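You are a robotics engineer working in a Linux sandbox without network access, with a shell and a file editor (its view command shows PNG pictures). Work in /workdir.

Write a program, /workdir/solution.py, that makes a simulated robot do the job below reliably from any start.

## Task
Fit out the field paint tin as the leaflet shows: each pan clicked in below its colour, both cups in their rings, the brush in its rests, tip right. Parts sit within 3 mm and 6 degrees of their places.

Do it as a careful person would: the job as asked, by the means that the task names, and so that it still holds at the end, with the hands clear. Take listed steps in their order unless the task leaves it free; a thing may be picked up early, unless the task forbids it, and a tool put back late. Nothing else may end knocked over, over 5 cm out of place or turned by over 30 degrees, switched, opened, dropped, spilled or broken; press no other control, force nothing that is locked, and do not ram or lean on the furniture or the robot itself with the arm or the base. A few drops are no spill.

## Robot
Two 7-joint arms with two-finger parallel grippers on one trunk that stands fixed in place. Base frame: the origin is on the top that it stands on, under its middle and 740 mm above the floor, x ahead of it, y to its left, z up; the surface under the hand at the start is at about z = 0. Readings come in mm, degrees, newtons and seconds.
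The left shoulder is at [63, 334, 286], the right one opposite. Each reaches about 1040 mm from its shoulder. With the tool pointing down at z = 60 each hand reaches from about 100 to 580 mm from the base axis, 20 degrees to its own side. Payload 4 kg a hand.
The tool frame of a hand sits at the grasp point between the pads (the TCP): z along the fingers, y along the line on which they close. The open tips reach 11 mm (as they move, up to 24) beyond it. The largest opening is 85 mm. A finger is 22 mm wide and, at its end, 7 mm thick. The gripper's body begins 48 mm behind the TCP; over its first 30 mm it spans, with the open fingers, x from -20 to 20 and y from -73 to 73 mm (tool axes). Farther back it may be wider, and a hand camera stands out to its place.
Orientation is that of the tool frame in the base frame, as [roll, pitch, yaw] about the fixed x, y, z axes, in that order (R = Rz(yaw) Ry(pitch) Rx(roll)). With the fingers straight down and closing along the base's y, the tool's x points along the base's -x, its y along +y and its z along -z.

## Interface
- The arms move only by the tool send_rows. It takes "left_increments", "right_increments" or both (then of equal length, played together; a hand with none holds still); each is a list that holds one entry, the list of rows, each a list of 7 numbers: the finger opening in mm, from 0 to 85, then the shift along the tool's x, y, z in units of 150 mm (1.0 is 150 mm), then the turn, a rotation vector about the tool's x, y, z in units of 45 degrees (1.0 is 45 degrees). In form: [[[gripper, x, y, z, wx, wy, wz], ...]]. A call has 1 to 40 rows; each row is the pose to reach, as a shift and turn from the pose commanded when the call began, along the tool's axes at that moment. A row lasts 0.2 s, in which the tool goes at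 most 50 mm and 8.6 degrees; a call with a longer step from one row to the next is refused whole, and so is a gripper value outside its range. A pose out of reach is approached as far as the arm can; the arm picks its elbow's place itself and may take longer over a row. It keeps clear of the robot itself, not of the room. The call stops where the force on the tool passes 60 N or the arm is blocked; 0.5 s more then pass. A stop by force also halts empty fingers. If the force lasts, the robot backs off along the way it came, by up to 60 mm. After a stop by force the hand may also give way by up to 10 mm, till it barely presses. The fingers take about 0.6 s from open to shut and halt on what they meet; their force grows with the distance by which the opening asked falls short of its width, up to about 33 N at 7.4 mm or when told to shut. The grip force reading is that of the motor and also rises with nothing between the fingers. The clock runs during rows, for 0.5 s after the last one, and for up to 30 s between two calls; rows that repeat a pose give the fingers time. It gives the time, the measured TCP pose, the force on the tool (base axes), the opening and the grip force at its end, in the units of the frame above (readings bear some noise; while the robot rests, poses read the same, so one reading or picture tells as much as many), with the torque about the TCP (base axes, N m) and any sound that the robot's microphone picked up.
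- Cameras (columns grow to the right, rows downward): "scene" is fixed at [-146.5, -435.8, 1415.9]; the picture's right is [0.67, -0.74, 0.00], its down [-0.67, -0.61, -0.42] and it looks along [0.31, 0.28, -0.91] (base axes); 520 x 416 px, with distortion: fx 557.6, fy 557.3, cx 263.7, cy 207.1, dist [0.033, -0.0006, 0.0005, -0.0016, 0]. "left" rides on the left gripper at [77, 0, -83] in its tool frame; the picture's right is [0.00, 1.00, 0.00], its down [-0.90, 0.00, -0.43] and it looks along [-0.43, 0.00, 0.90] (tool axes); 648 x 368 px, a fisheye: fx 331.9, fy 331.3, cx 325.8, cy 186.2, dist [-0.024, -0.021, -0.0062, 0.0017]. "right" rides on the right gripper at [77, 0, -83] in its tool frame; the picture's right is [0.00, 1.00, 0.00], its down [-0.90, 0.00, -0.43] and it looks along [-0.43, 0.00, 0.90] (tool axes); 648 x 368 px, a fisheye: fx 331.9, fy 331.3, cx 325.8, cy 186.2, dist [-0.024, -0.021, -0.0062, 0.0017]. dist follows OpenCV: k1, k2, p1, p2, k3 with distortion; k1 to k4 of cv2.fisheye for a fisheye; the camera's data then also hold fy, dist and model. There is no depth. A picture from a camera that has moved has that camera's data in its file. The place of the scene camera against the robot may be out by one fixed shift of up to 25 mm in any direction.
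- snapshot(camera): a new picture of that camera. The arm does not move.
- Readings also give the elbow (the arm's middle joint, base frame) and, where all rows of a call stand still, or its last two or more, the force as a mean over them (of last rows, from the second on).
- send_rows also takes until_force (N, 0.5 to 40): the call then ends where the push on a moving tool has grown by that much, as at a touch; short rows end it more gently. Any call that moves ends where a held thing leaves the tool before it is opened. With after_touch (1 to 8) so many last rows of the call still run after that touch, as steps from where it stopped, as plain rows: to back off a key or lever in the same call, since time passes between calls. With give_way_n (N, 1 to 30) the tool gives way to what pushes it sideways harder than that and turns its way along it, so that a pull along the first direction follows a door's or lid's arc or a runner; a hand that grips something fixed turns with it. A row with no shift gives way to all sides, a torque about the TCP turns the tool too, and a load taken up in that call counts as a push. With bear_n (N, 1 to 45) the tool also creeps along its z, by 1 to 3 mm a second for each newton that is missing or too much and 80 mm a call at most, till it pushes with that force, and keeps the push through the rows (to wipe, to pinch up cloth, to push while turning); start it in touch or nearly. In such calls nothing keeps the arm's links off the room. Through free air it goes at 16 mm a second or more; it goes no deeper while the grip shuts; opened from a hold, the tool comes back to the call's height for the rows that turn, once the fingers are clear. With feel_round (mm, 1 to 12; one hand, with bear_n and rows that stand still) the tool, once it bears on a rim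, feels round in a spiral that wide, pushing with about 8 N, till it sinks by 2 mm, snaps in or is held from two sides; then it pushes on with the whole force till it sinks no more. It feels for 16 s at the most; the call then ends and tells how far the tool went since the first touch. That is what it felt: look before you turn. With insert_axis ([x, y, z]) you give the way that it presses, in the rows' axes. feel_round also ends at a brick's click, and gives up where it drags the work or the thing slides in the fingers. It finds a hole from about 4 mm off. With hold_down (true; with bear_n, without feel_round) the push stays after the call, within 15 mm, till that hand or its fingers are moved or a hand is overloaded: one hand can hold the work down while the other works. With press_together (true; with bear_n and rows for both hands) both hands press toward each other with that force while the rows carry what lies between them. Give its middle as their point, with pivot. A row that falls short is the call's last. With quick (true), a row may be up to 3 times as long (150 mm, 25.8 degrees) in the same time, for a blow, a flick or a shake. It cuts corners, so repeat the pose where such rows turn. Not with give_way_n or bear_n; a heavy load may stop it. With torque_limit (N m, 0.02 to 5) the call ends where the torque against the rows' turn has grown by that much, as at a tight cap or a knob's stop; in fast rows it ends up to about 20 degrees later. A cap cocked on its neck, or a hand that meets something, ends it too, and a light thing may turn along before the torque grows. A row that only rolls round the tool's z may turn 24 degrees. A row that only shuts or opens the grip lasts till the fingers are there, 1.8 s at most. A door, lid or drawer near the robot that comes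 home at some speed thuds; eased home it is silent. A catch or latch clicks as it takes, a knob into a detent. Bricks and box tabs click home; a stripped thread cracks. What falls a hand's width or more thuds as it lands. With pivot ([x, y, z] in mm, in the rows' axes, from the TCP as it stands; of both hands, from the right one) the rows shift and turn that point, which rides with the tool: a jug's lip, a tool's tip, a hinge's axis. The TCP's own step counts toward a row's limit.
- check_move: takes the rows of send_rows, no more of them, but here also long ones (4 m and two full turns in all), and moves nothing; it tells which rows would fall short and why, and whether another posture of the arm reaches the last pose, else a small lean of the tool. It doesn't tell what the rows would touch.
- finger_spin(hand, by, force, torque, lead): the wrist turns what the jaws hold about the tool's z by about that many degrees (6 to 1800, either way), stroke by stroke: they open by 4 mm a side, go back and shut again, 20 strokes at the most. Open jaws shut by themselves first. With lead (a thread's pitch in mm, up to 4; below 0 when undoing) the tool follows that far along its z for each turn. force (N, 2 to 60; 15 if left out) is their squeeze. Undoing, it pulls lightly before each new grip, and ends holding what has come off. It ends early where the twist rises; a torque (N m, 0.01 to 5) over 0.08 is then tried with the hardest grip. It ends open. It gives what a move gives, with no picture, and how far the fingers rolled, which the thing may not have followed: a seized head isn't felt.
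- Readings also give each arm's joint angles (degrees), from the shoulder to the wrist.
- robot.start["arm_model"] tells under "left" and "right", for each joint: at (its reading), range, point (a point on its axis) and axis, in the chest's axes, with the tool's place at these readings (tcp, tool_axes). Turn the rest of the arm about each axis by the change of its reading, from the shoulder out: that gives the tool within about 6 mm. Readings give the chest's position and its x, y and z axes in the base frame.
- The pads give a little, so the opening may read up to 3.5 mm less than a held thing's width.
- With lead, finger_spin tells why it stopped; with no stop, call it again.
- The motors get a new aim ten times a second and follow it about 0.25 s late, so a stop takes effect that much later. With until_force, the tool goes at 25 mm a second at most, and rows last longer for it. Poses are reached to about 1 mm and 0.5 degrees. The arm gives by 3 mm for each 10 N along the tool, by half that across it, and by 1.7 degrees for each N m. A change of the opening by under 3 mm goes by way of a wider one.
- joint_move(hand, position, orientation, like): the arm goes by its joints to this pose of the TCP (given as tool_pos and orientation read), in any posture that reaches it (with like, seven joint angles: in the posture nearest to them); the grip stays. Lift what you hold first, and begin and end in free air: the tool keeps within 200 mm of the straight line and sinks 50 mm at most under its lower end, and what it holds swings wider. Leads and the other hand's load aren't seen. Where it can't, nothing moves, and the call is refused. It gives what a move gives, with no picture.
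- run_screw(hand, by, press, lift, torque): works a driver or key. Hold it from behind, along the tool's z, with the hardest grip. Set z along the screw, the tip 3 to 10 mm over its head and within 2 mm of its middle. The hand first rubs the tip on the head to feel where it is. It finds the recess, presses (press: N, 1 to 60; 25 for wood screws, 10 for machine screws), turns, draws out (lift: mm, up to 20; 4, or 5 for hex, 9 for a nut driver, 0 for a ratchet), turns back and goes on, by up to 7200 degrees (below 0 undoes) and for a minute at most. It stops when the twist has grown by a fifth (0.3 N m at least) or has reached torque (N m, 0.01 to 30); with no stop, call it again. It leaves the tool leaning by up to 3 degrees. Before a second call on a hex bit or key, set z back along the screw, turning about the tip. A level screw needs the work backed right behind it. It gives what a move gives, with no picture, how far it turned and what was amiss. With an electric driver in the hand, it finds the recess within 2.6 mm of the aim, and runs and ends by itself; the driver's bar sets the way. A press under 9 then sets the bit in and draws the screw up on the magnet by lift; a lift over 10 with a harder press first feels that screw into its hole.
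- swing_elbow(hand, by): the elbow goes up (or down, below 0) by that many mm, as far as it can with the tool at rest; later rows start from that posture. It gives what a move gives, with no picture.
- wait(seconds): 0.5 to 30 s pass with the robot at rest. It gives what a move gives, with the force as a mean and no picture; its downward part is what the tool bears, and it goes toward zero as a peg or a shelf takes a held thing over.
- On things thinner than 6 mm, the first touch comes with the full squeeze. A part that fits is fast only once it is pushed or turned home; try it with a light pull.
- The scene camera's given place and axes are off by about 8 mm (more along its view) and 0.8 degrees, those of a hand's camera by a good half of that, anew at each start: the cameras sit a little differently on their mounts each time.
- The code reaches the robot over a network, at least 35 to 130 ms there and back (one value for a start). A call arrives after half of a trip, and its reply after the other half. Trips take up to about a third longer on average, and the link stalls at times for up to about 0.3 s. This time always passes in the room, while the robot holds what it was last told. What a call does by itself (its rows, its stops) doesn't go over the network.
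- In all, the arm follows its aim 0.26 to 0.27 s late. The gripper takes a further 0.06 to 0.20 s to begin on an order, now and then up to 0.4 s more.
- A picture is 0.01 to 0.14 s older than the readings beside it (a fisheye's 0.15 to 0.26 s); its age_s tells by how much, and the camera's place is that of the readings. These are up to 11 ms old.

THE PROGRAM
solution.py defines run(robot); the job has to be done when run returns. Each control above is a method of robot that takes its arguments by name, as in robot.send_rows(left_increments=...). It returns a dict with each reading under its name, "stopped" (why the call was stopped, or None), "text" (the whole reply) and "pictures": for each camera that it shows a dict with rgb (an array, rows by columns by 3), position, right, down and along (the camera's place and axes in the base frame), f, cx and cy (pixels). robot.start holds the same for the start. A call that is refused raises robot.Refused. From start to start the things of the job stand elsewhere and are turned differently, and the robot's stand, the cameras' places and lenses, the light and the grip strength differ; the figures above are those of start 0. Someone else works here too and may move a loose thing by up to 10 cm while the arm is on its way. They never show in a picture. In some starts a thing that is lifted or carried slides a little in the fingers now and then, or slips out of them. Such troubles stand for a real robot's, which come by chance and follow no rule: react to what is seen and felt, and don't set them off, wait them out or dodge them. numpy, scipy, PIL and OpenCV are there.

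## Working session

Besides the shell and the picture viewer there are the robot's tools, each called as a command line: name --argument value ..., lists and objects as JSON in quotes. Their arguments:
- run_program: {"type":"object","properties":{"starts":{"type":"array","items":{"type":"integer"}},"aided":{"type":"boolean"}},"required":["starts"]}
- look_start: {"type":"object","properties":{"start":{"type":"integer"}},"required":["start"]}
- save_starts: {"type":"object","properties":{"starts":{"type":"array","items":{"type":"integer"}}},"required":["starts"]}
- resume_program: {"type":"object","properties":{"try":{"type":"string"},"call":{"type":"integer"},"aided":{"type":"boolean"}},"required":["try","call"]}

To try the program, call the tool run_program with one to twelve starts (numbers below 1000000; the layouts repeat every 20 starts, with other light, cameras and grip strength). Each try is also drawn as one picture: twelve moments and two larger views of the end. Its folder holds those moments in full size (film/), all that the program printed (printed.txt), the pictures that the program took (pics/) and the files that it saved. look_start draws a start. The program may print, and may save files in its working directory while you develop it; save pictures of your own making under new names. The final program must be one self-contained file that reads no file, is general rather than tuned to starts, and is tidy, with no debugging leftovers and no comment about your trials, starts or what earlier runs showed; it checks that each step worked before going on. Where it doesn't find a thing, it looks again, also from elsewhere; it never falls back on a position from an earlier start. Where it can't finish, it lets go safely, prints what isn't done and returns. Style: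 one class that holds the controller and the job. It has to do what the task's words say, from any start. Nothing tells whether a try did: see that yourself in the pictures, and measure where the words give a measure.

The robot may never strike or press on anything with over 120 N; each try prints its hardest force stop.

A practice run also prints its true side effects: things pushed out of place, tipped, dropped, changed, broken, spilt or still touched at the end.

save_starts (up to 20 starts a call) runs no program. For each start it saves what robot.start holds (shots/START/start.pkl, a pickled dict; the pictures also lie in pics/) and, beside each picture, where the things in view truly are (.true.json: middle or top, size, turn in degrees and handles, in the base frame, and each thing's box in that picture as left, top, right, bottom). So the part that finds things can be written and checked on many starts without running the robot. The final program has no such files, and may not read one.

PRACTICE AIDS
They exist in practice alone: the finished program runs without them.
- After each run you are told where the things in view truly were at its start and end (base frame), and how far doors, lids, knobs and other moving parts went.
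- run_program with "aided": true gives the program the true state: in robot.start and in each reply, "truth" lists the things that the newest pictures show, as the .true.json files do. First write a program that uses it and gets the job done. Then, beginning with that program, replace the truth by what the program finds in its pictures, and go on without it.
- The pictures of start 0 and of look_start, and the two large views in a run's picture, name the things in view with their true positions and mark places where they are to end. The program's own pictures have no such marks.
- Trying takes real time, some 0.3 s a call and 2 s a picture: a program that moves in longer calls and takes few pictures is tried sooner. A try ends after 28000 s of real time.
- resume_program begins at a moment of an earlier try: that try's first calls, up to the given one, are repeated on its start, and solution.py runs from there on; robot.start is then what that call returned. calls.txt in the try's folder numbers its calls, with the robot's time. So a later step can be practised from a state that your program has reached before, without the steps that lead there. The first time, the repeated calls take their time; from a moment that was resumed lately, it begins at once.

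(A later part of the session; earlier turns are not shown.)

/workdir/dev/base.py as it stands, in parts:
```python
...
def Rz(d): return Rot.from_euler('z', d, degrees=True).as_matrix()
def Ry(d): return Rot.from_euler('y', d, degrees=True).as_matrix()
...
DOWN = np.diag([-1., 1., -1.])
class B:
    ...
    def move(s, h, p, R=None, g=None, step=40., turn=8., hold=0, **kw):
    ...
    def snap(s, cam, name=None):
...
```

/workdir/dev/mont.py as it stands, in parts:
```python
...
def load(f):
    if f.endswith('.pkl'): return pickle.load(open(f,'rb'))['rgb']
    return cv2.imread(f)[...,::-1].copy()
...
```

View /workdir/view/a.png

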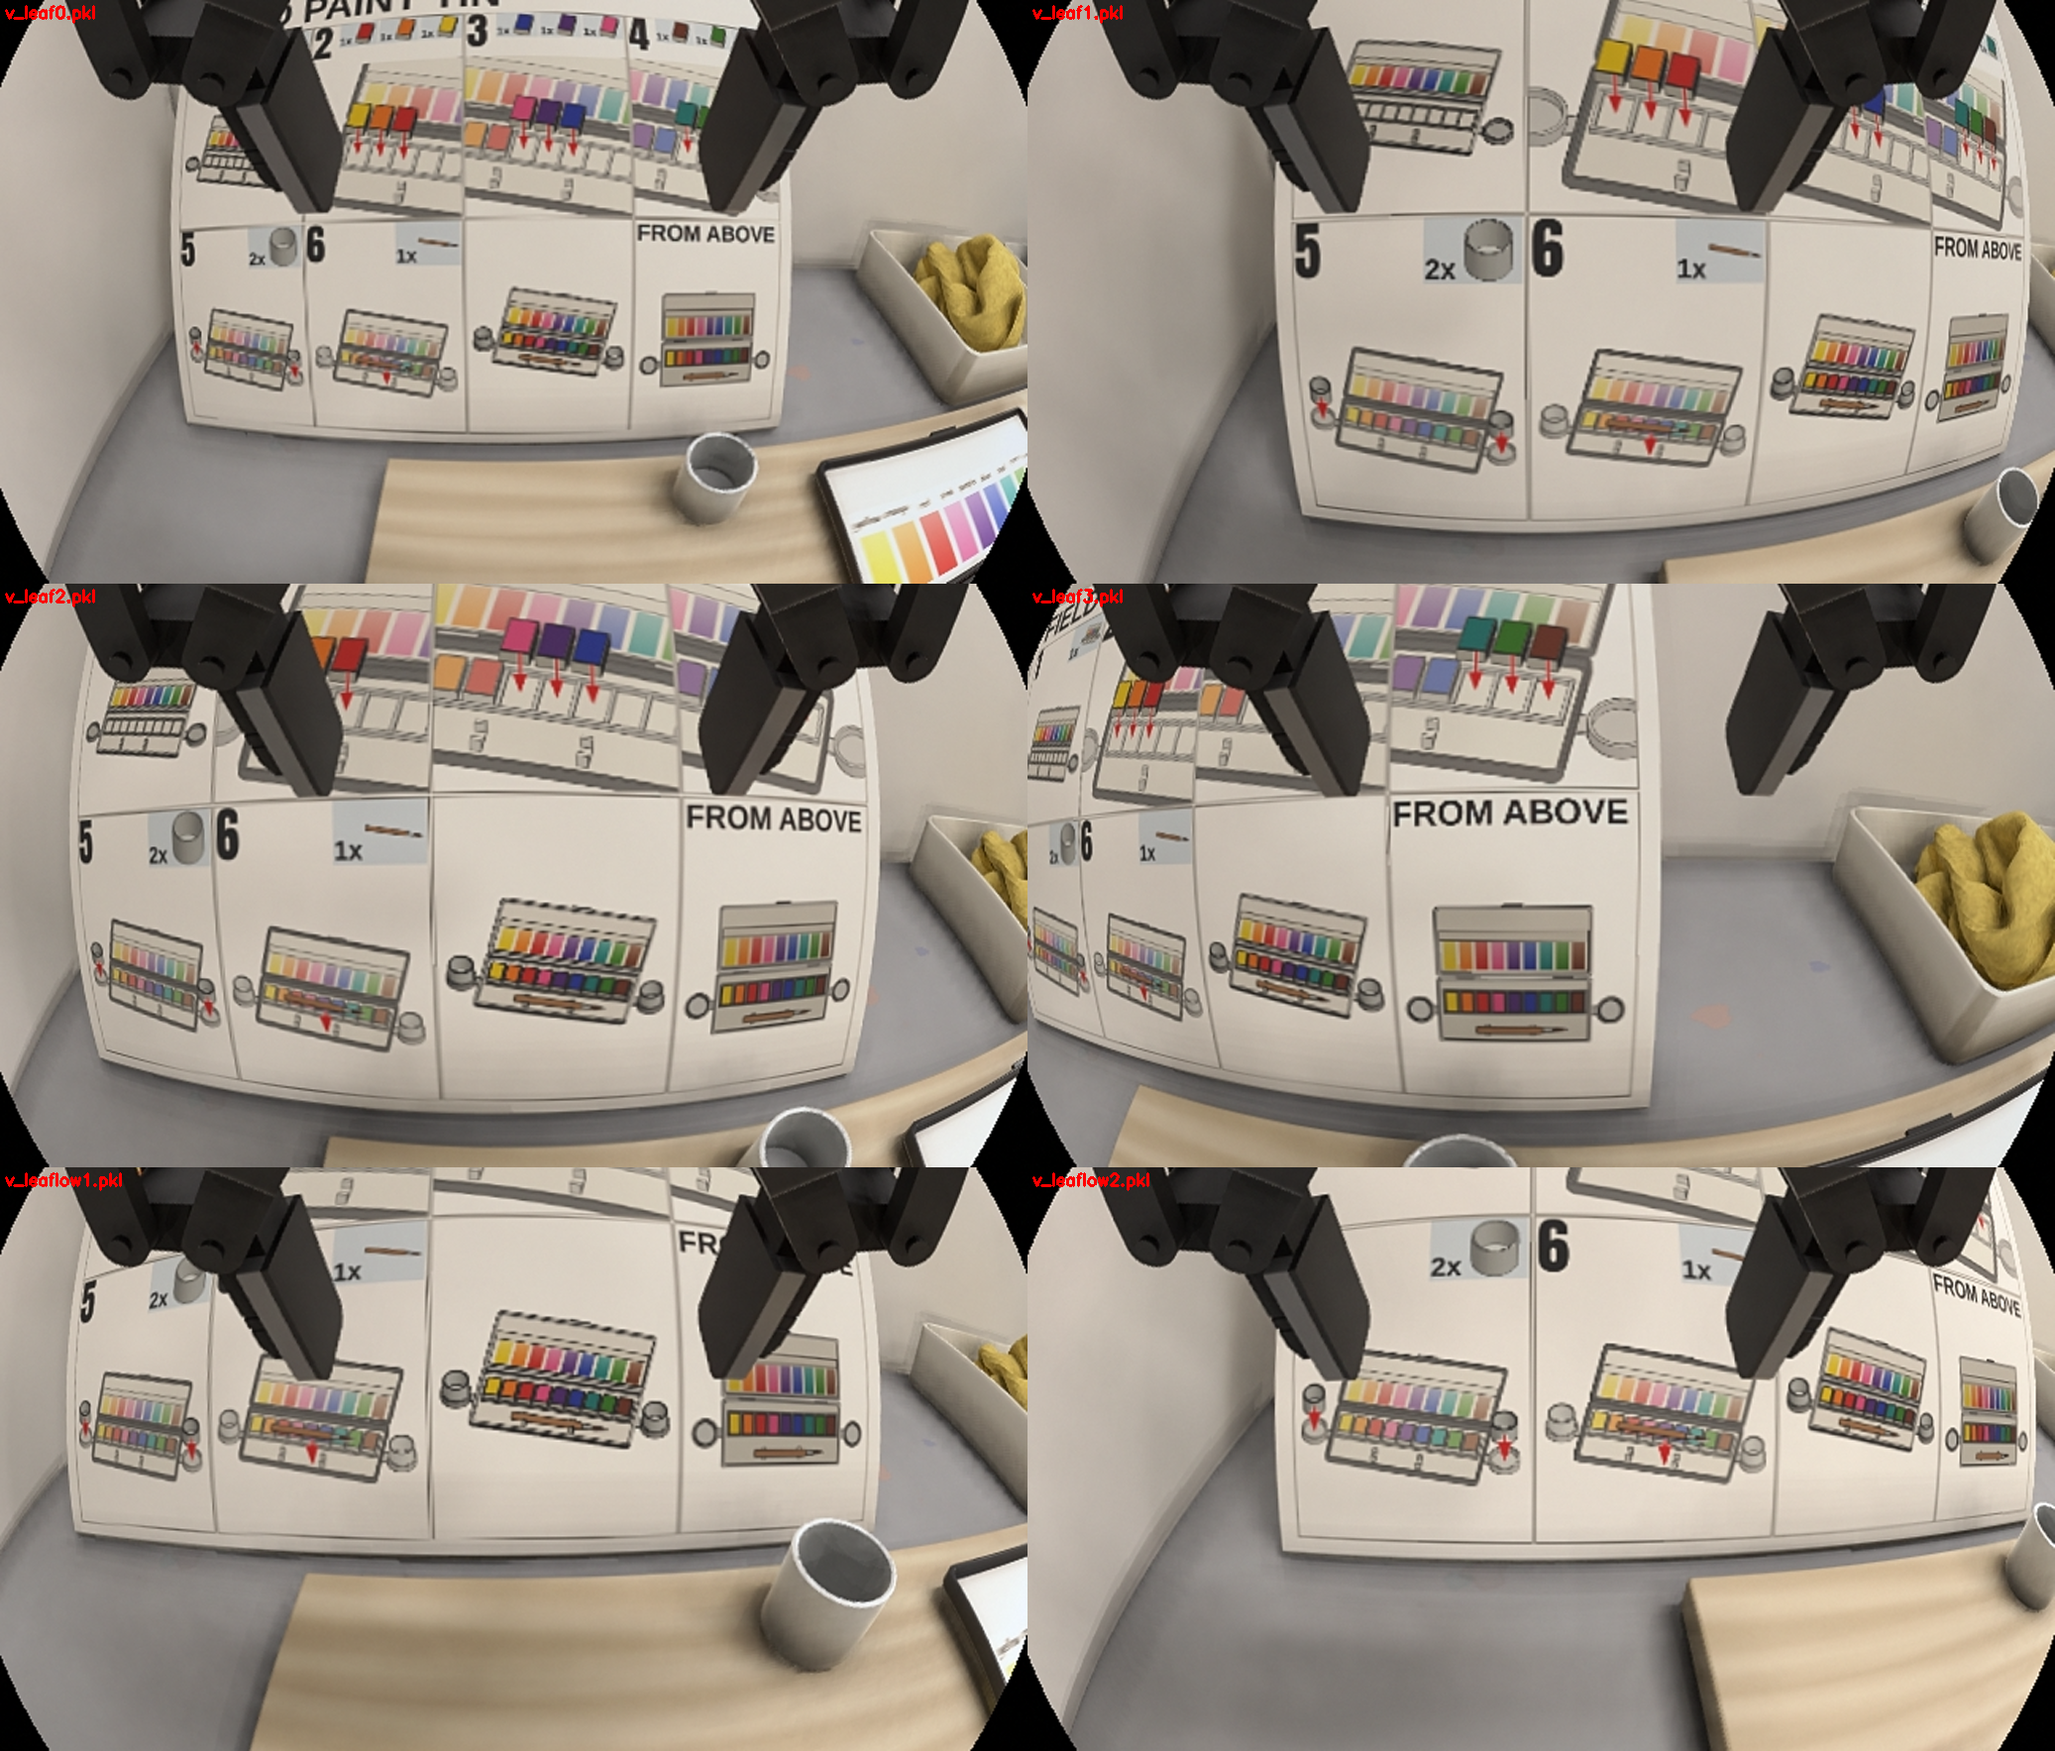

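View /workdir/view/b.png

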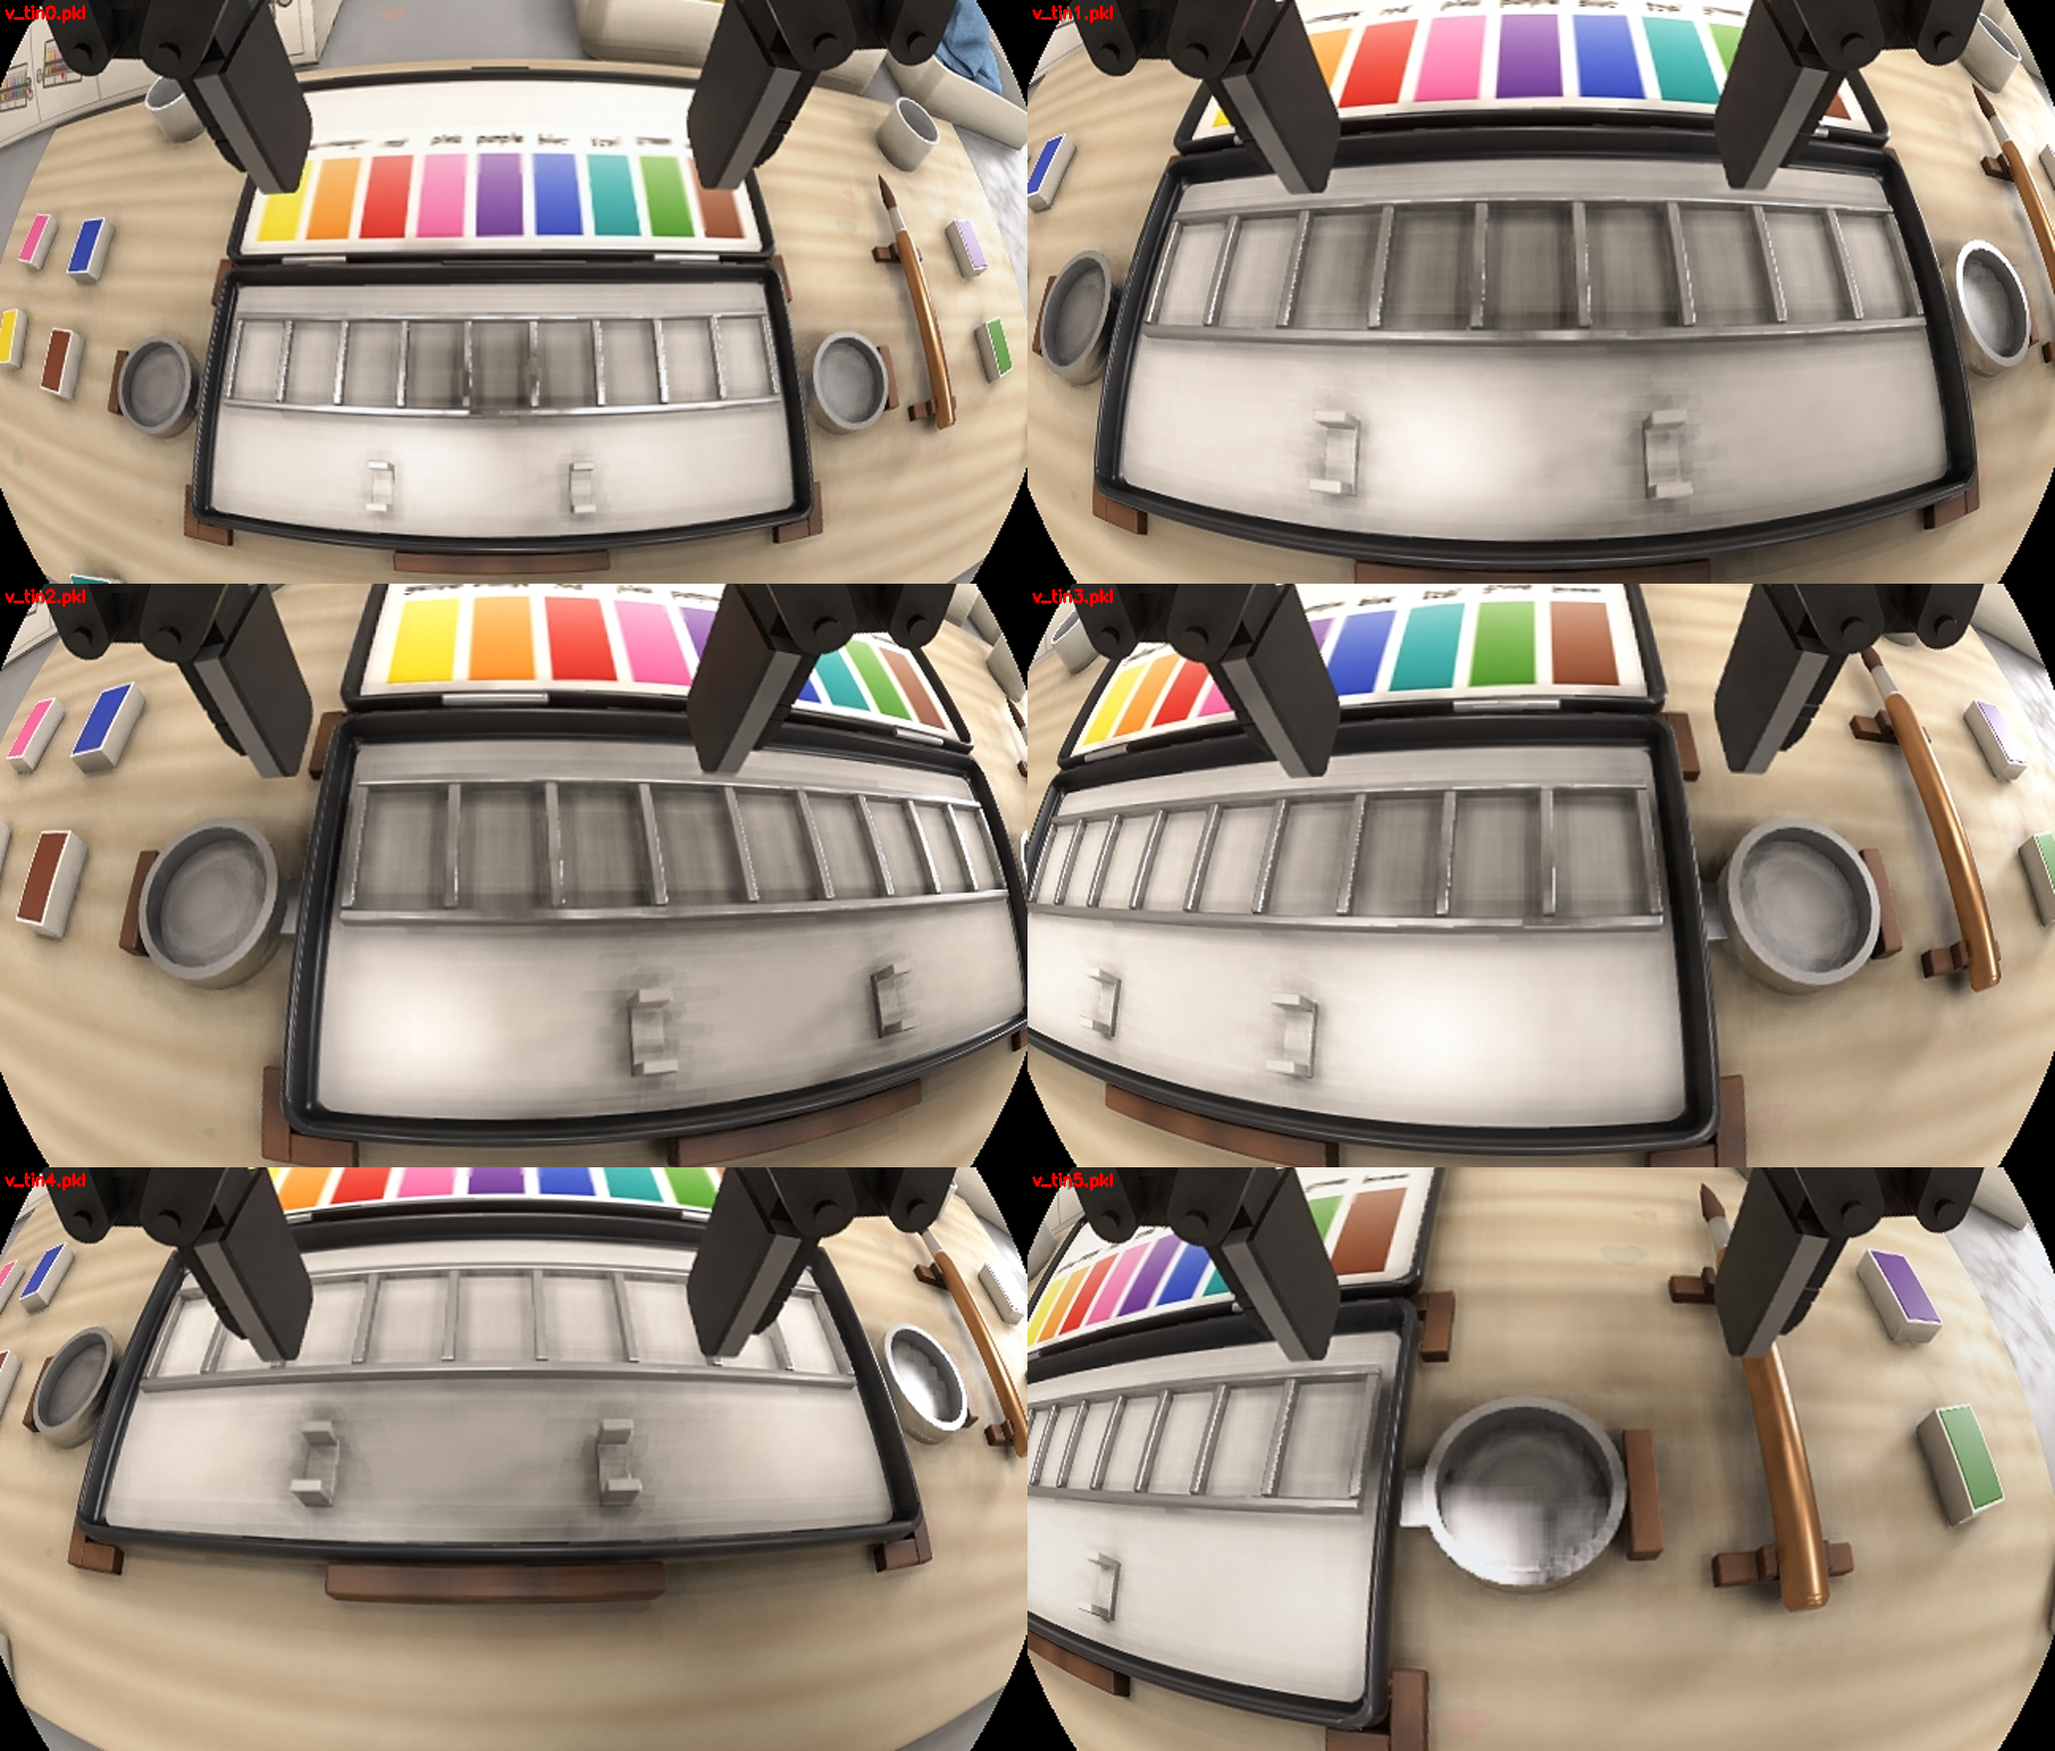

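```bash
cd /workdir; cat > dev/cam.py <<'EOF'
import numpy as np, cv2, pickle
from scipy.spatial.transform import Rotation as Rot
class Cam:
    def __init__(s, d, corr=None):
        s.d=d; s.rgb=d['rgb']; s.p=np.array(d['position'],float)
        R=np.array([d['right'],d['down'],d['along']],float).T
        u,_,vt=np.linalg.svd(R); s.R=u@vt
        s.f=np.array([d['f'],d['fy']]); s.c=np.array([d['cx'],d['cy']]); s.k=np.array(d['dist'])
        if corr is not None:
            s.p=s.p+s.R@corr[:3]; s.R=s.R@Rot.from_rotvec(corr[3:6],degrees=True).as_matrix()
            if len(corr)>6: s.f=s.f*(1+corr[6]/100); s.c=s.c+corr[7:9]
    def proj(s,P):
        q=(np.asarray(P,float)-s.p)@s.R
        r=np.hypot(q[...,0],q[...,1]); t=np.arctan2(r,q[...,2]); t2=t*t;k=s.k
        td=t*(1+t2*(k[0]+t2*(k[1]+t2*(k[2]+t2*k[3]))))
        return q[...,:2]*(td/np.maximum(r,1e-9))[...,None]*s.f+s.c
    def ray(s,uv):
        m=(np.asarray(uv,float)-s.c)/s.f; td=np.linalg.norm(m,axis=-1); t=td.copy();k=s.k
        for _ in range(12):
            t2=t*t; t=td/(1+t2*(k[0]+t2*(k[1]+t2*(k[2]+t2*k[3]))))
        q=np.concatenate([m*(np.sin(t)/np.maximum(td,1e-9))[...,None],np.cos(t)[...,None]],-1)
        return q@s.R.T
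    def hit(s,uv,z):
        r=s.ray(uv); return s.p+r*((z-s.p[2])/r[...,2])[...,None]
    def top(s,x0,x1,y0,y1,z,k=4):
        xs=x1-(np.arange(int((x1-x0)*k))+.5)/k; ys=y1-(np.arange(int((y1-y0)*k))+.5)/k
        X,Y=np.meshgrid(xs,ys,indexing='ij'); uv=s.proj(np.stack([X,Y,np.full_like(X,z)],-1)).astype(np.float32)
        return cv2.remap(s.rgb,uv[...,0],uv[...,1],cv2.INTER_CUBIC)
def ld(f): return pickle.load(open(f,'rb'))
EOF
python3 - <<'EOF'
import sys; sys.path.insert(0,'/workdir/dev')
from cam import *
import glob
np.set_printoptions(precision=3,suppress=True)
for f in sorted(glob.glob('/workdir/runs/003_start3/v_[tl]*.pkl')):
    d=ld(f); c=Cam(d)
    R=Rot.from_euler('xyz',d['orientation'],degrees=True).as_matrix()
    print(f[-14:], R.T@(c.p-d['tool_pos']), (R.T@c.R)[:,2], (R.T@c.R)[:,0], d['age_s'])
c=Cam(ld('/workdir/runs/003_start3/v_tin0.pkl'))
cv2.imwrite('/workdir/view/a.png',c.top(230,490,-330,70,24,4)[...,::-1])
EOF
```

```text
t3/v_leaf0.pkl [ 76.644   0.39  -83.204] [-0.43  -0.     0.903] [0.001 1.    0.001] 0.21
t3/v_leaf1.pkl [ 76.368   1.131 -83.122] [-0.431 -0.     0.902] [0.001 1.    0.001] 0.213
t3/v_leaf2.pkl [ 76.537   0.466 -83.32 ] [-0.43  -0.001  0.903] [0.    1.    0.001] 0.216
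t3/v_leaf3.pkl [ 76.641   0.745 -83.019] [-0.429 -0.001  0.903] [0.001 1.    0.002] 0.186
v_leaflow0.pkl [ 76.85    0.755 -83.259] [-0.429  0.     0.903] [0.001 1.    0.   ] 0.201
v_leaflow1.pkl [ 76.889   0.835 -82.87 ] [-0.429  0.003  0.903] [ 0.002  1.    -0.002] 0.197
v_leaflow2.pkl [ 76.64    0.376 -83.021] [-0.43   0.002  0.903] [ 0.002  1.    -0.001] 0.193
rt3/v_tin0.pkl [ 76.289   0.012 -82.635] [-0.432  0.001  0.902] [ 0.001  1.    -0.001] 0.219
rt3/v_tin1.pkl [ 76.5     0.288 -82.499] [-0.431 -0.     0.902] [0.001 1.    0.001] 0.223
rt3/v_tin2.pkl [ 76.501   0.366 -82.6  ] [-0.43   0.001  0.903] [ 0.001  1.    -0.001] 0.195
rt3/v_tin3.pkl [ 75.913   0.532 -82.464] [-0.43  -0.002  0.903] [0.    1.    0.002] 0.207
rt3/v_tin4.pkl [ 76.158   0.203 -82.54 ] [-0.429  0.001  0.903] [ 0.001  1.    -0.   ] 0.212
rt3/v_tin5.pkl [ 76.546  -0.044 -82.77 ] [-0.43  -0.003  0.903] [-0.     1.     0.003] 0.214
rt3/v_tin6.pkl [ 76.3     0.667 -82.605] [-0.431 -0.     0.902] [0.001 1.    0.001] 0.216
rt3/v_tin7.pkl [ 76.311   0.434 -82.867] [-0.429 -0.     0.903] [0.    1.    0.001] 0.228
3/v_tin_90.pkl [ 76.597  -0.634 -82.533] [-0.429  0.001  0.903] [ 0.     1.    -0.001] 0.208
/v_tin_90b.pkl [ 76.557  -0.334 -82.633] [-0.43   0.001  0.903] [ 0.002  1.    -0.   ] 0.203
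t3/v_tin_v.pkl [ 76.413   0.229 -82.563] [-0.43  -0.002  0.903] [0.001 1.    0.002] 0.212
```

View /workdir/view/a.png

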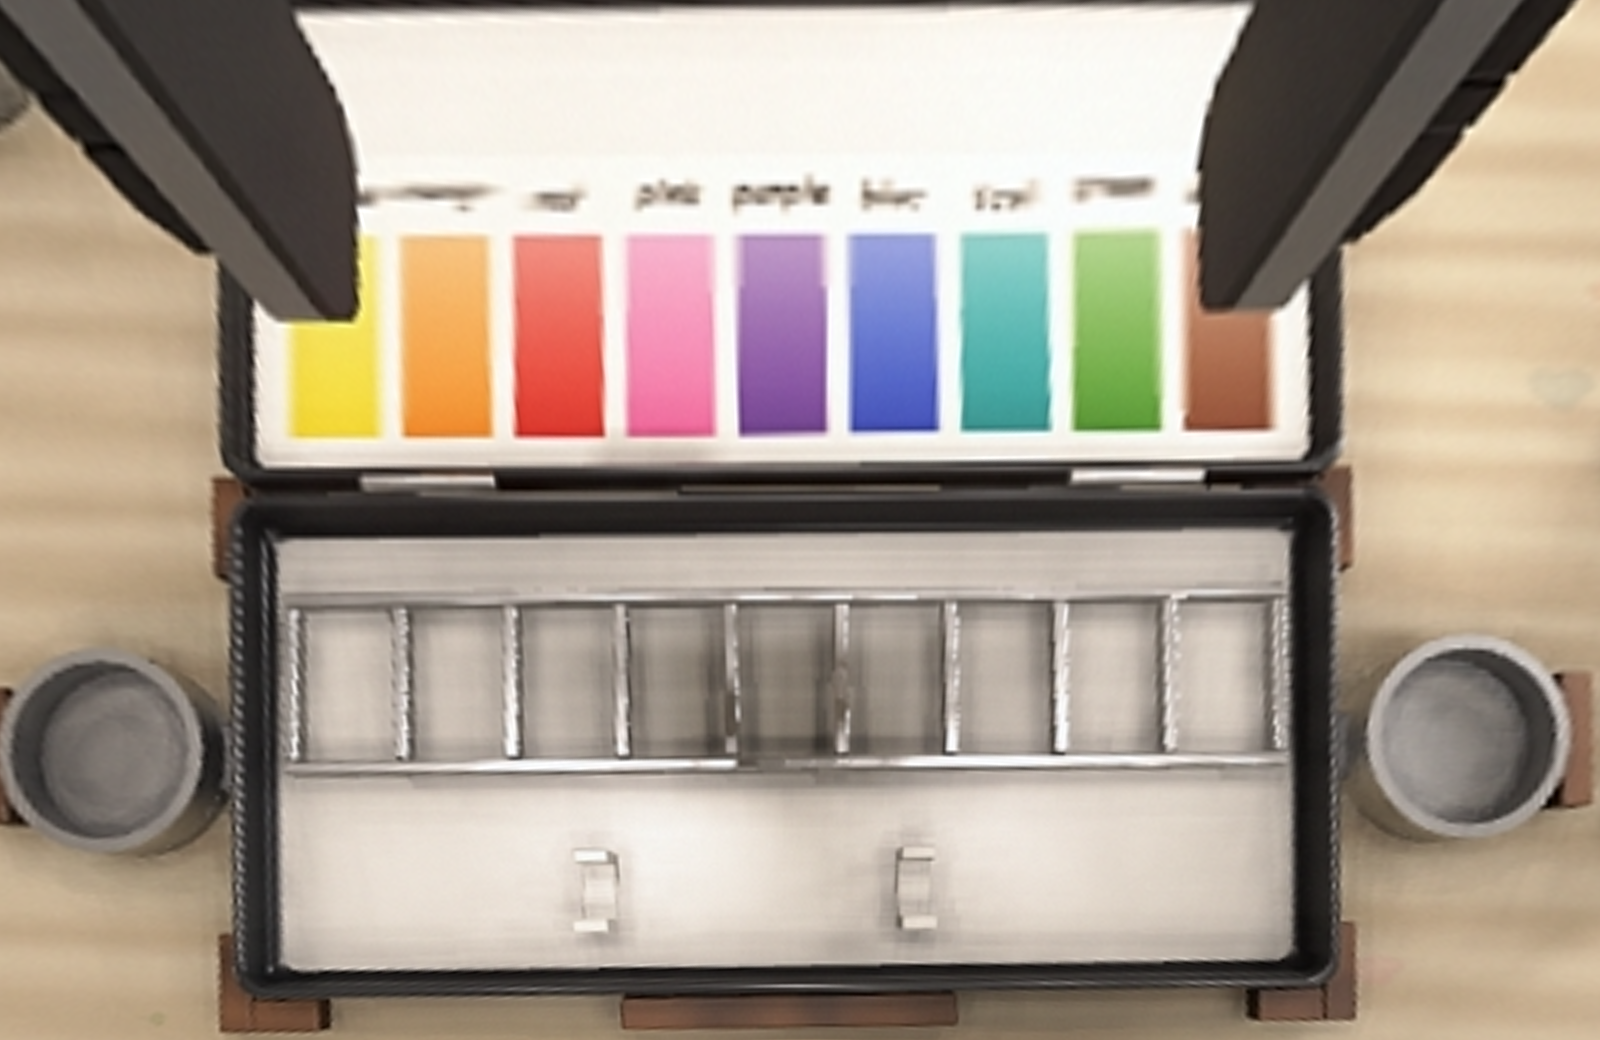

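```bash
cd /workdir; cat dev/base.py > solution.py; cat >> solution.py <<'EOF'

CAM = np.array([76.5, 0, -82.8]); AX = np.array([-0.43, 0, 0.903])
def look(target, R, dist):
    return np.array(target) - R @ AX * dist - R @ CAM

def run(robot):
    b = B(robot)
    T = [t for t in robot.start['truth'] if t['name'] == 'field paint tin'][0]['centre']
    tx, ty = T[:2]
    for h, sg in (('right', -1), ('left', 1)):
        o = 'left' if h == 'right' else 'right'
        b.move(o, [330, -sg*400, 300], DOWN)
        k = 0
        for yaw, tilt, dist, dx, dy in ((0,0,240,80,0),(0,0,190,60,0),(0,25,200,70,0),(0,-15,220,70,0),(-sg*45,0,230,70,0),(-sg*90,0,230,70,0),(-sg*90,20,200,60,0),(sg*45,0,230,70,0),(sg*80,0,230,70,0),(0,15,160,40,70),(0,15,160,40,-70),(0,25,160,0,150),(0,25,160,0,-150),(0,0,160,0,150),(0,0,160,0,-150), (0,25,140,-20,0)):
            R = Rz(yaw) @ Ry(tilt) @ DOWN
            r = b.move(h, look([tx+dx, ty+dy, 24], R, dist), R, hold=2)
            if k == 0: print(r['pictures'].keys())
            b.snap(h, f'{h}{k:02d}'); k += 1
        b.move(h, [tx-30, ty, 150], DOWN)
        for g in (60, 40, 22, 0):
            b.move(h, [tx-30, ty, 150], DOWN, g=g, hold=5)
            b.snap(h, f'{h}_g{g}')
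        if h == 'right':
            for g in (0, 36):
                b.move(h, [tx-90, ty, 60], DOWN, g=g, hold=2)
                b.move(h, [tx-90, ty, 30], DOWN, step=1, until_force=3)
                print(b.last['text'])
                b.last = robot.wait(seconds=0.5); print(b.last[h+'_tool_pos'], b.last[h+'_force'])
                b.move(h, [tx-90, ty, 60], DOWN, hold=2)
        b.move(h, [tx-30, ty, 150], DOWN, g=85)
EOF
```

```text
(no output)
```

run_program --starts '[5]' --aided true

```text
start 5: the program ran to its end; ended at 107 s after 94 calls; force stops 0; side effects: none; picture: runs/004_start5/film.png
truly, at the start (base frame, mm): water cup middle [460.0, 190.0, 35.0], turned -90.0 degrees; water cup middle [460.0, -350.0, 35.0], turned -90.0 degrees; pocket brush middle [349.0, -305.0, 30.0], turned -90.0 degrees; yellow paint pan middle [320.0, 230.0, 25.0], turned -83.0 degrees; orange paint pan middle [238.0, -402.0, 25.0], turned -116.0 degrees; red paint pan middle [181.0, 234.0, 25.0], turned 104.0 degrees; pink paint pan middle [390.0, 230.0, 25.0], turned -98.0 degrees; purple paint pan middle [380.0, -380.0, 25.0], turned -86.0 degrees; blue paint pan middle [402.0, 124.0, 25.0], turned -32.0 degrees; teal paint pan middle [207.0, 58.0, 25.0], turned 15.0 degrees; green paint pan middle [310.0, -380.0, 25.0], turned -82.0 degrees; brown paint pan middle [310.0, 160.0, 25.0], turned -93.0 degrees; field paint tin lid middle [423.0, -80.0, 28.0], turned to -0.0 degrees (shut 180.0, open 0.0); field paint tin middle [305.0, -80.0, 26.0], turned -90.0 degrees; drawing board middle [345.0, -80.0, 15.0], turned -90.0 degrees; paint tin leaflet middle [630.0, 220.0, 133.0], turned -90.0 degrees
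truly, at the end (base frame, mm): water cup middle [460.0, 190.0, 35.0], turned -90.0 degrees; water cup middle [460.0, -350.0, 35.0], turned -90.0 degrees; pocket brush middle [349.0, -305.0, 30.0], turned -90.0 degrees; yellow paint pan middle [320.0, 230.0, 25.0], turned -83.0 degrees; orange paint pan middle [238.0, -402.0, 25.0], turned -116.0 degrees; red paint pan middle [181.0, 234.0, 25.0], turned 104.0 degrees; pink paint pan middle [390.0, 230.0, 25.0], turned -98.0 degrees; purple paint pan middle [380.0, -380.0, 25.0], turned -86.0 degrees; blue paint pan middle [402.0, 124.0, 25.0], turned -32.0 degrees; teal paint pan middle [207.0, 58.0, 25.0], turned 15.0 degrees; green paint pan middle [310.0, -380.0, 25.0], turned -82.0 degrees; brown paint pan middle [310.0, 160.0, 25.0], turned -93.0 degrees; field paint tin middle [305.0, -80.0, 26.0], turned -90.0 degrees; drawing board middle [345.0, -80.0, 15.0], turned -90.0 degrees; field paint tin lid middle [423.0, -80.0, 28.0], turned to -0.0 degrees (shut 180.0, open 0.0); yellow painting shirt middle [622.0, -239.0, 38.0]
truly, parts that move: field paint tin lid turns from 180 (shut) to 0 (open) degrees: -0 at the start, -0 to -0 on the way, -0 at the end
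 op 85.3 0.1 stop None None J [-97.0, -81.8, -71.5, 71.0, -80.6, 117.3, -175.4]
move left [ 371.1 -102.1  148.9] -> [360.9 -96.3 136.5] [173.6, -7.7, 168.9] F [0.1, -0.2, 0.7] op 85.3 0.1 stop None None J [-97.1, -81.8, -71.6, 71.2, -80.5, 117.4, -175.6]
move left [368.4 -10.   81.6] -> [368.8 -10.   80.9] [-179.9, -14.7, 179.7] F [-1.3, 0.4, 0.5] op 85.3 0.1 stop None None J [-102.8, -75.6, -89.9, 88.8, -72.6, 104.8, -167.7]
move left [ 368.4 -150.    81.6] -> [369.  -62.2  81.5] [-179.8, -15.1, 179.6] F [-0.3, 0.1, -1.0] op 85.3 0.0 stop None None J [-102.7, -84.7, -78.2, 80.3, -85.6, 117.5, -175.4]
move left [338.   70.   76.6] -> [336.2  70.6  76.5] [-179.8, -25.0, 179.8] F [0.1, 0.2, -0.9] op 85.3 0.0 stop None None J [-109.5, -72.5, -96.2, 96.8, -62.9, 104.9, -155.0]
move left [ 338.  -230.    76.6] -> [337.  -55.6  76.3] [-179.9, -25.0, 179.8] F [0.0, -0.4, -0.4] op 85.3 0.2 stop None None J [-104.7, -80.5, -89.2, 79.0, -79.0, 117.5, -175.4]
move left [312.7  70.   85.7] -> [313.1  70.5  85. ] [-179.9, -0.1, 179.9] F [0.3, 0.0, 0.2] op 85.3 0.1 stop None None J [-88.2, -74.5, -79.4, 118.6, -71.4, 91.7, -151.4]
move left [ 312.7 -230.    85.7] -> [313.9 -66.1  85. ] [-179.9, 0.3, -180.0] F [0.3, 0.8, 0.0] op 85.3 0.1 stop None None J [-87.3, -93.4, -62.8, 98.3, -89.7, 117.1, -175.3]
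move left [318.2 -80.   56.6] -> [313.8 -68.7  77.9] [-179.9, -6.1, -180.0] F [-0.3, -0.5, 0.8] op 85.3 0.2 stop None None J [-90.3, -90.4, -68.6, 94.1, -88.4, 117.5, -175.4]
move left [275. -80. 150.] -> [307.7 -70.4  86.3] [-179.8, -5.5, 179.5] F [-0.2, 0.1, 0.4] op 85.3 0.1 stop None None J [-89.2, -89.7, -67.8, 94.5, -87.6, 117.7, -175.2]
move left [275. -80. 150.] -> [297.5 -71.6 107.8] [180.0, -3.6, 179.4] F [0.9, 0.6, 1.2] op 60.3 0.0 stop None None J [-86.9, -88.2, -65.4, 95.5, -85.2, 117.8, -175.6]
move left [275. -80. 150.] -> [292.1 -72.1 117.7] [-179.4, -3.1, 179.4] F [0.6, 0.0, 0.6] op 40.6 0.0 stop None None J [-86.0, -87.2, -64.6, 96.2, -84.4, 118.0, -175.4]
move left [275. -80. 150.] -> [286.7 -71.6 128.5] [-179.4, -1.9, 179.2] F [0.0, 0.3, 0.0] op 22.4 0.0 stop None None J [-84.7, -86.5, -63.3, 96.8, -83.2, 117.9, -175.3]
move left [275. -80. 150.] -> [284.8 -71.9 132.4] [-179.3, -1.4, 179.1] F [0.3, 0.8, 0.4] op 0.2 29.5 stop None None J [-84.2, -86.2, -62.8, 97.1, -82.8, 117.9, -175.4]
move left [275. -80. 150.] -> [284.8 -71.9 132.3] [-179.3, -1.4, 178.8] F [0.0, -0.1, 0.0] op 85.0 0.1 stop None None J [-84.1, -86.2, -62.8, 97.1, -82.8, 117.8, -175.1]
```

```bash
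cd /workdir; grep -v '^left_\|^chest' runs/004_start5/printed.txt | cut -c1-230 | sed 's/stop None None//; s/op 8[0-9. ]*//'
```

```text
move left [330 400 300] -> [330.5 399.6 300.3] [179.9, 0.3, -179.9] F [0.6, 0.4, -0.5] J [44.7, -7.4, 53.6, 112.1, 6.4, 72.2, -173.3]
move right [358.3 -80.  157.9] -> [357.7 -81.2 158.3] [180.0, 0.0, -180.0] F [0.5, 0.7, -0.8] J [38.1, 21.5, -2.0, 110.4, 1.0, 48.1, 139.4]
dict_keys([])
move right [359.8 -80.  112.8] -> [360.  -80.4 112.8] [180.0, 0.0, -180.0] F [1.2, -0.4, 0.6] J [39.1, 26.5, -0.6, 113.4, 0.4, 40.2, 140.1]
move right [407.7 -80.  116.7] -> [407.3 -78.8 116.9] [179.8, -25.0, 179.9] F [0.5, 0.1, 0.7] J [23.8, 44.1, -6.3, 83.8, -8.0, 74.4, 154.4]
move right [327.5 -80.  131.2] -> [328.6 -79.8 130.9] [180.0, 14.8, -179.8] F [-1.1, 0.0, 0.3] J [64.5, 18.1, 14.8, 126.7, 15.2, 27.1, 116.4]
move right [359.2 -95.8 148.9] -> [359.3 -96.8 148.8] [-179.9, -0.1, -135.2] F [0.2, 0.0, 0.3] J [19.3, 23.8, -24.6, 112.0, 13.4, 47.0, 173.5]
move right [ 375.  -102.4  148.9] -> [ 375.5 -102.   149.6] [-179.8, 0.0, -89.7] F [-0.5, -0.2, 0.3] J [-11.2, 57.7, -88.6, 109.5, 59.7, 78.5, 175.6]
move right [365.  -55.5 119.2] -> [363.8 -55.7 118. ] [179.8, -20.1, -90.1] F [-0.5, -0.2, 0.3] J [14.6, 61.1, -72.6, 93.4, 57.5, 92.9, 171.3]
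move right [359.2 -64.2 148.9] -> [359.8 -63.1 149.8] [179.9, 0.1, 135.3] F [0.3, 0.2, -1.0] J [5.6, 34.5, -53.4, 107.4, 33.8, 55.3, 60.9]
move right [371.1 -57.9 148.9] -> [370.2 -58.2 148.7] [-179.9, 0.0, 99.9] F [0.2, 0.1, -0.1] J [11.5, 32.1, -43.0, 105.5, 26.8, 53.2, 33.2]
move right [368.4 -10.   81.6] -> [368.9 -10.3  81.1] [-180.0, -15.0, 179.7] F [0.2, 0.2, 0.2] J [6.7, 59.1, -61.8, 91.6, 40.3, 67.9, 103.4]
move right [ 368.4 -150.    81.6] -> [ 368.9 -150.9   82.5] [-179.9, -14.9, -179.9] F [0.2, 0.4, 0.3] J [-13.6, 54.7, -64.9, 106.9, 42.5, 64.6, 110.9]
move right [338.   70.   76.6] -> [337.5  70.9  76.2] [179.8, -24.9, -179.8] F [-1.1, 0.3, -0.7] J [16.9, 66.9, -61.8, 76.5, 33.7, 75.5, 105.5]
move right [ 338.  -230.    76.6] -> [ 337.6 -230.2   77.5] [-180.0, -24.9, 179.9] F [-1.3, 0.6, -0.3] J [-25.3, 58.5, -66.0, 109.4, 39.3, 70.6, 120.3]
move right [312.7  70.   85.7] -> [313.   70.9  85.2] [-179.9, -0.2, 179.8] F [0.3, 1.0, -0.2] J [25.3, 51.6, -56.0, 97.0, 48.8, 59.3, 81.6]
move right [ 312.7 -230.    85.7] -> [ 314.  -230.3   85.6] [180.0, -0.1, -179.7] F [-0.6, 0.3, -0.2] J [-24.8, 37.2, -64.7, 134.2, 54.3, 42.2, 100.0]
move right [318.2 -80.   56.6] -> [318.6 -79.9  57.3] [-179.8, -24.8, -179.9] F [0.4, -0.2, 0.2] J [-2.3, 61.6, -61.9, 101.5, 36.3, 65.2, 108.1]
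move right [275. -80. 150.] -> [274.1 -81.  150.3] [179.8, 0.2, 180.0] F [-0.3, -0.3, -0.6] J [0.1, 33.3, -69.5, 120.1, 39.6, 53.9, 88.2]
move right [275. -80. 150.] -> [275.7 -79.5 149. ] [179.7, -0.4, -180.0] F [0.9, 0.2, -0.1] op 59.8 0.0  J [0.1, 34.0, -69.3, 119.6, 39.5, 54.2, 88.6]
move right [275. -80. 150.] -> [274.9 -80.1 150.4] [-179.7, 0.1, 180.0] F [-0.9, -0.3, -1.0] op 39.8 0.0  J [0.8, 33.6, -69.1, 119.6, 39.6, 54.7, 88.1]
move right [275. -80. 150.] -> [275.8 -79.6 150.1] [179.8, 0.1, 180.0] F [0.1, -0.5, 0.4] op 22.2 0.1  J [0.3, 33.6, -69.3, 119.8, 39.7, 54.1, 88.3]
move right [275. -80. 150.] -> [274.6 -80.6 150.1] [-179.7, 0.0, 180.0] F [-0.5, -0.6, 1.0] op 0.1 30.2  J [0.8, 33.6, -69.1, 119.6, 39.6, 54.6, 88.1]
move right [215. -80.  60.] -> [213.8 -78.4  59.8] [179.8, -0.1, 179.8] F [-0.3, 0.9, -0.3] op 0.1 29.9  J [20.5, 38.1, -52.5, 132.3, 56.0, 35.9, 63.5]
move right [215. -80.  30.] -> [215.7 -79.7  41.8] [179.8, -0.1, 179.8] F [-0.3, -0.7, 0.5] op 0.1 29.8 stop stopped in row 20 (right hand): the force on the tool changed by as much as was asked; the commanded pose now lies on the
time_s: 53.8
right_tool_pos: [215.7, -79.7, 41.8]
right_orientation: [179.8, -0.1, 179.8]
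right_force: [-0.3, -0.7, 0.5]
right_wrist_torque: [0.0, -0.01, -0.01]
right_opening: 0.1
right_grip_force: 29.8
right_joint angles: [23.1, 40.0, -48.3, 133.2, 61.0, 33.1, 59.6]
right_elbow: [307.8, -232.2, 609.4]
right joints allow a turn about the tool's z of: [360.0, -130.0]
stopped in row 20 (right hand): the force on the tool changed by as much as was asked; the commanded pose now lies on the row's line, as far along as the tool got
[215.8, -79.7, 41.8] [-0.1, 0.1, 0.4]
move right [215. -80.  60.] -> [214.8 -80.3  60.3] [-179.7, -0.2, -179.7] F [0.2, -0.1, 0.0] op 0.1 29.8  J [20.3, 38.2, -52.7, 132.0, 55.5, 36.6, 64.6]
move right [215. -80.  60.] -> [214.6 -80.2  59.9] [179.8, 0.4, 179.8] F [0.1, -0.2, 0.1] op 36.0 0.1  J [20.9, 37.6, -51.9, 132.7, 56.5, 35.6, 62.9]
move right [215. -80.  30.] -> [215.  -79.7  40.9] [179.9, 0.1, 179.8] F [-0.8, 0.3, 1.2] op 36.0 0.3 stop stopped in row 21 (right hand): the force on the tool changed by as much as was asked; the commanded pose now lies on the r
time_s: 62.0
right_tool_pos: [215.0, -79.7, 40.9]
right_orientation: [179.9, 0.1, 179.8]
right_force: [-0.8, 0.3, 1.2]
right_wrist_torque: [-0.01, 0.02, 0.04]
right_opening: 36.0
right_grip_force: 0.3
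right_joint angles: [23.8, 39.9, -47.7, 133.3, 61.4, 32.8, 58.9]
right_elbow: [304.8, -226.0, 612.1]
right joints allow a turn about the tool's z of: [360.0, -130.0]
stopped in row 21 (right hand): the force on the tool changed by as much as was asked; the commanded pose now lies on the row's line, as far along as the tool got
[215.3, -79.6, 40.9] [0.7, -0.2, 0.4]
move right [215. -80.  60.] -> [214.9 -80.8  60.6] [-179.6, 0.0, 179.9] F [-0.3, -0.3, -0.4] op 36.0 0.0  J [20.6, 37.9, -52.3, 132.1, 55.4, 36.5, 64.1]
move right [275. -80. 150.] -> [275.2 -79.5 151.2] [179.5, -0.2, -179.5] F [0.6, 0.3, 1.3] J [0.1, 33.0, -68.8, 119.7, 38.6, 53.6, 90.0]
move right [ 330 -400  300] -> [ 328.  -399.8  300.5] [180.0, 0.0, 179.5] F [-0.5, -0.9, -0.4] J [-79.8, 43.1, -115.0, 109.4, 38.4, 91.7, 138.1]
move left [358.3 -80.  157.9] -> [357.3 -67.3 159.7] [180.0, 0.1, 179.7] F [0.5, 0.9, 0.0] J [-93.4, -83.2, -62.6, 87.9, -83.5, 117.4, -175.2]
dict_keys([])
move left [359.8 -80.  112.8] -> [357.9 -70.1 149.1] [-179.9, 0.1, 179.5] F [0.1, -0.7, 0.7] J [-93.5, -84.8, -62.5, 88.3, -85.2, 117.5, -175.3]
move left [407.7 -80.  116.7] -> [364.4 -70.1 144. ] [-179.7, -3.1, 179.4] F [0.4, 0.4, -0.2] J [-95.7, -83.3, -66.0, 85.6, -84.7, 117.5, -175.6]
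move left [327.5 -80.  131.2] -> [350.4 -73.4 140.9] [-180.0, 3.0, 179.1] F [0.0, 0.3, -0.5] J [-91.2, -87.7, -59.6, 91.1, -87.0, 117.3, -175.4]
move left [359.2 -64.2 148.9] -> [359.2 -64.4 148.2] [179.8, 0.1, 135.1] F [0.5, -0.3, 1.1] J [-89.8, -72.7, -79.0, 88.9, -72.6, 100.6, -133.0]
move left [375.  -57.6 148.9] -> [375.2 -57.7 149.1] [-179.5, 0.3, 90.0] F [0.0, -0.4, -0.2] J [-92.3, -68.6, -84.9, 87.7, -69.0, 96.1, -88.0]
move left [ 365.  -104.5  119.2] -> [ 365.5 -104.5  118.6] [180.0, -20.1, 90.1] F [-0.1, -0.3, -0.9] J [-94.6, -78.0, -86.6, 60.2, -62.1, 106.5, -109.9]
move left [359.2 -95.8 148.9] -> [361.  -97.1 136.2] [173.6, -7.6, 168.4] F [0.0, 0.6, -1.0] J [-97.0, -81.8, -71.5, 71.0, -80.6, 117.3, -175.4]
move left [ 371.1 -102.1  148.9] -> [360.9 -96.3 136.5] [173.6, -7.7, 168.9] F [0.1, -0.2, 0.7] J [-97.1, -81.8, -71.6, 71.2, -80.5, 117.4, -175.6]
move left [368.4 -10.   81.6] -> [368.8 -10.   80.9] [-179.9, -14.7, 179.7] F [-1.3, 0.4, 0.5] J [-102.8, -75.6, -89.9, 88.8, -72.6, 104.8, -167.7]
move left [ 368.4 -150.    81.6] -> [369.  -62.2  81.5] [-179.8, -15.1, 179.6] F [-0.3, 0.1, -1.0] J [-102.7, -84.7, -78.2, 80.3, -85.6, 117.5, -175.4]
move left [338.   70.   76.6] -> [336.2  70.6  76.5] [-179.8, -25.0, 179.8] F [0.1, 0.2, -0.9] J [-109.5, -72.5, -96.2, 96.8, -62.9, 104.9, -155.0]
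move left [ 338.  -230.    76.6] -> [337.  -55.6  76.3] [-179.9, -25.0, 179.8] F [0.0, -0.4, -0.4] J [-104.7, -80.5, -89.2, 79.0, -79.0, 117.5, -175.4]
move left [312.7  70.   85.7] -> [313.1  70.5  85. ] [-179.9, -0.1, 179.9] F [0.3, 0.0, 0.2] J [-88.2, -74.5, -79.4, 118.6, -71.4, 91.7, -151.4]
move left [ 312.7 -230.    85.7] -> [313.9 -66.1  85. ] [-179.9, 0.3, -180.0] F [0.3, 0.8, 0.0] J [-87.3, -93.4, -62.8, 98.3, -89.7, 117.1, -175.3]
move left [318.2 -80.   56.6] -> [313.8 -68.7  77.9] [-179.9, -6.1, -180.0] F [-0.3, -0.5, 0.8] J [-90.3, -90.4, -68.6, 94.1, -88.4, 117.5, -175.4]
move left [275. -80. 150.] -> [307.7 -70.4  86.3] [-179.8, -5.5, 179.5] F [-0.2, 0.1, 0.4] J [-89.2, -89.7, -67.8, 94.5, -87.6, 117.7, -175.2]
move left [275. -80. 150.] -> [297.5 -71.6 107.8] [180.0, -3.6, 179.4] F [0.9, 0.6, 1.2] op 60.3 0.0  J [-86.9, -88.2, -65.4, 95.5, -85.2, 117.8, -175.6]
move left [275. -80. 150.] -> [292.1 -72.1 117.7] [-179.4, -3.1, 179.4] F [0.6, 0.0, 0.6] op 40.6 0.0  J [-86.0, -87.2, -64.6, 96.2, -84.4, 118.0, -175.4]
move left [275. -80. 150.] -> [286.7 -71.6 128.5] [-179.4, -1.9, 179.2] F [0.0, 0.3, 0.0] op 22.4 0.0  J [-84.7, -86.5, -63.3, 96.8, -83.2, 117.9, -175.3]
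move left [275. -80. 150.] -> [284.8 -71.9 132.4] [-179.3, -1.4, 179.1] F [0.3, 0.8, 0.4] op 0.2 29.5  J [-84.2, -86.2, -62.8, 97.1, -82.8, 117.9, -175.4]
move left [275. -80. 150.] -> [284.8 -71.9 132.3] [-179.3, -1.4, 178.8] F [0.0, -0.1, 0.0] J [-84.1, -86.2, -62.8, 97.1, -82.8, 117.8, -175.1]
```

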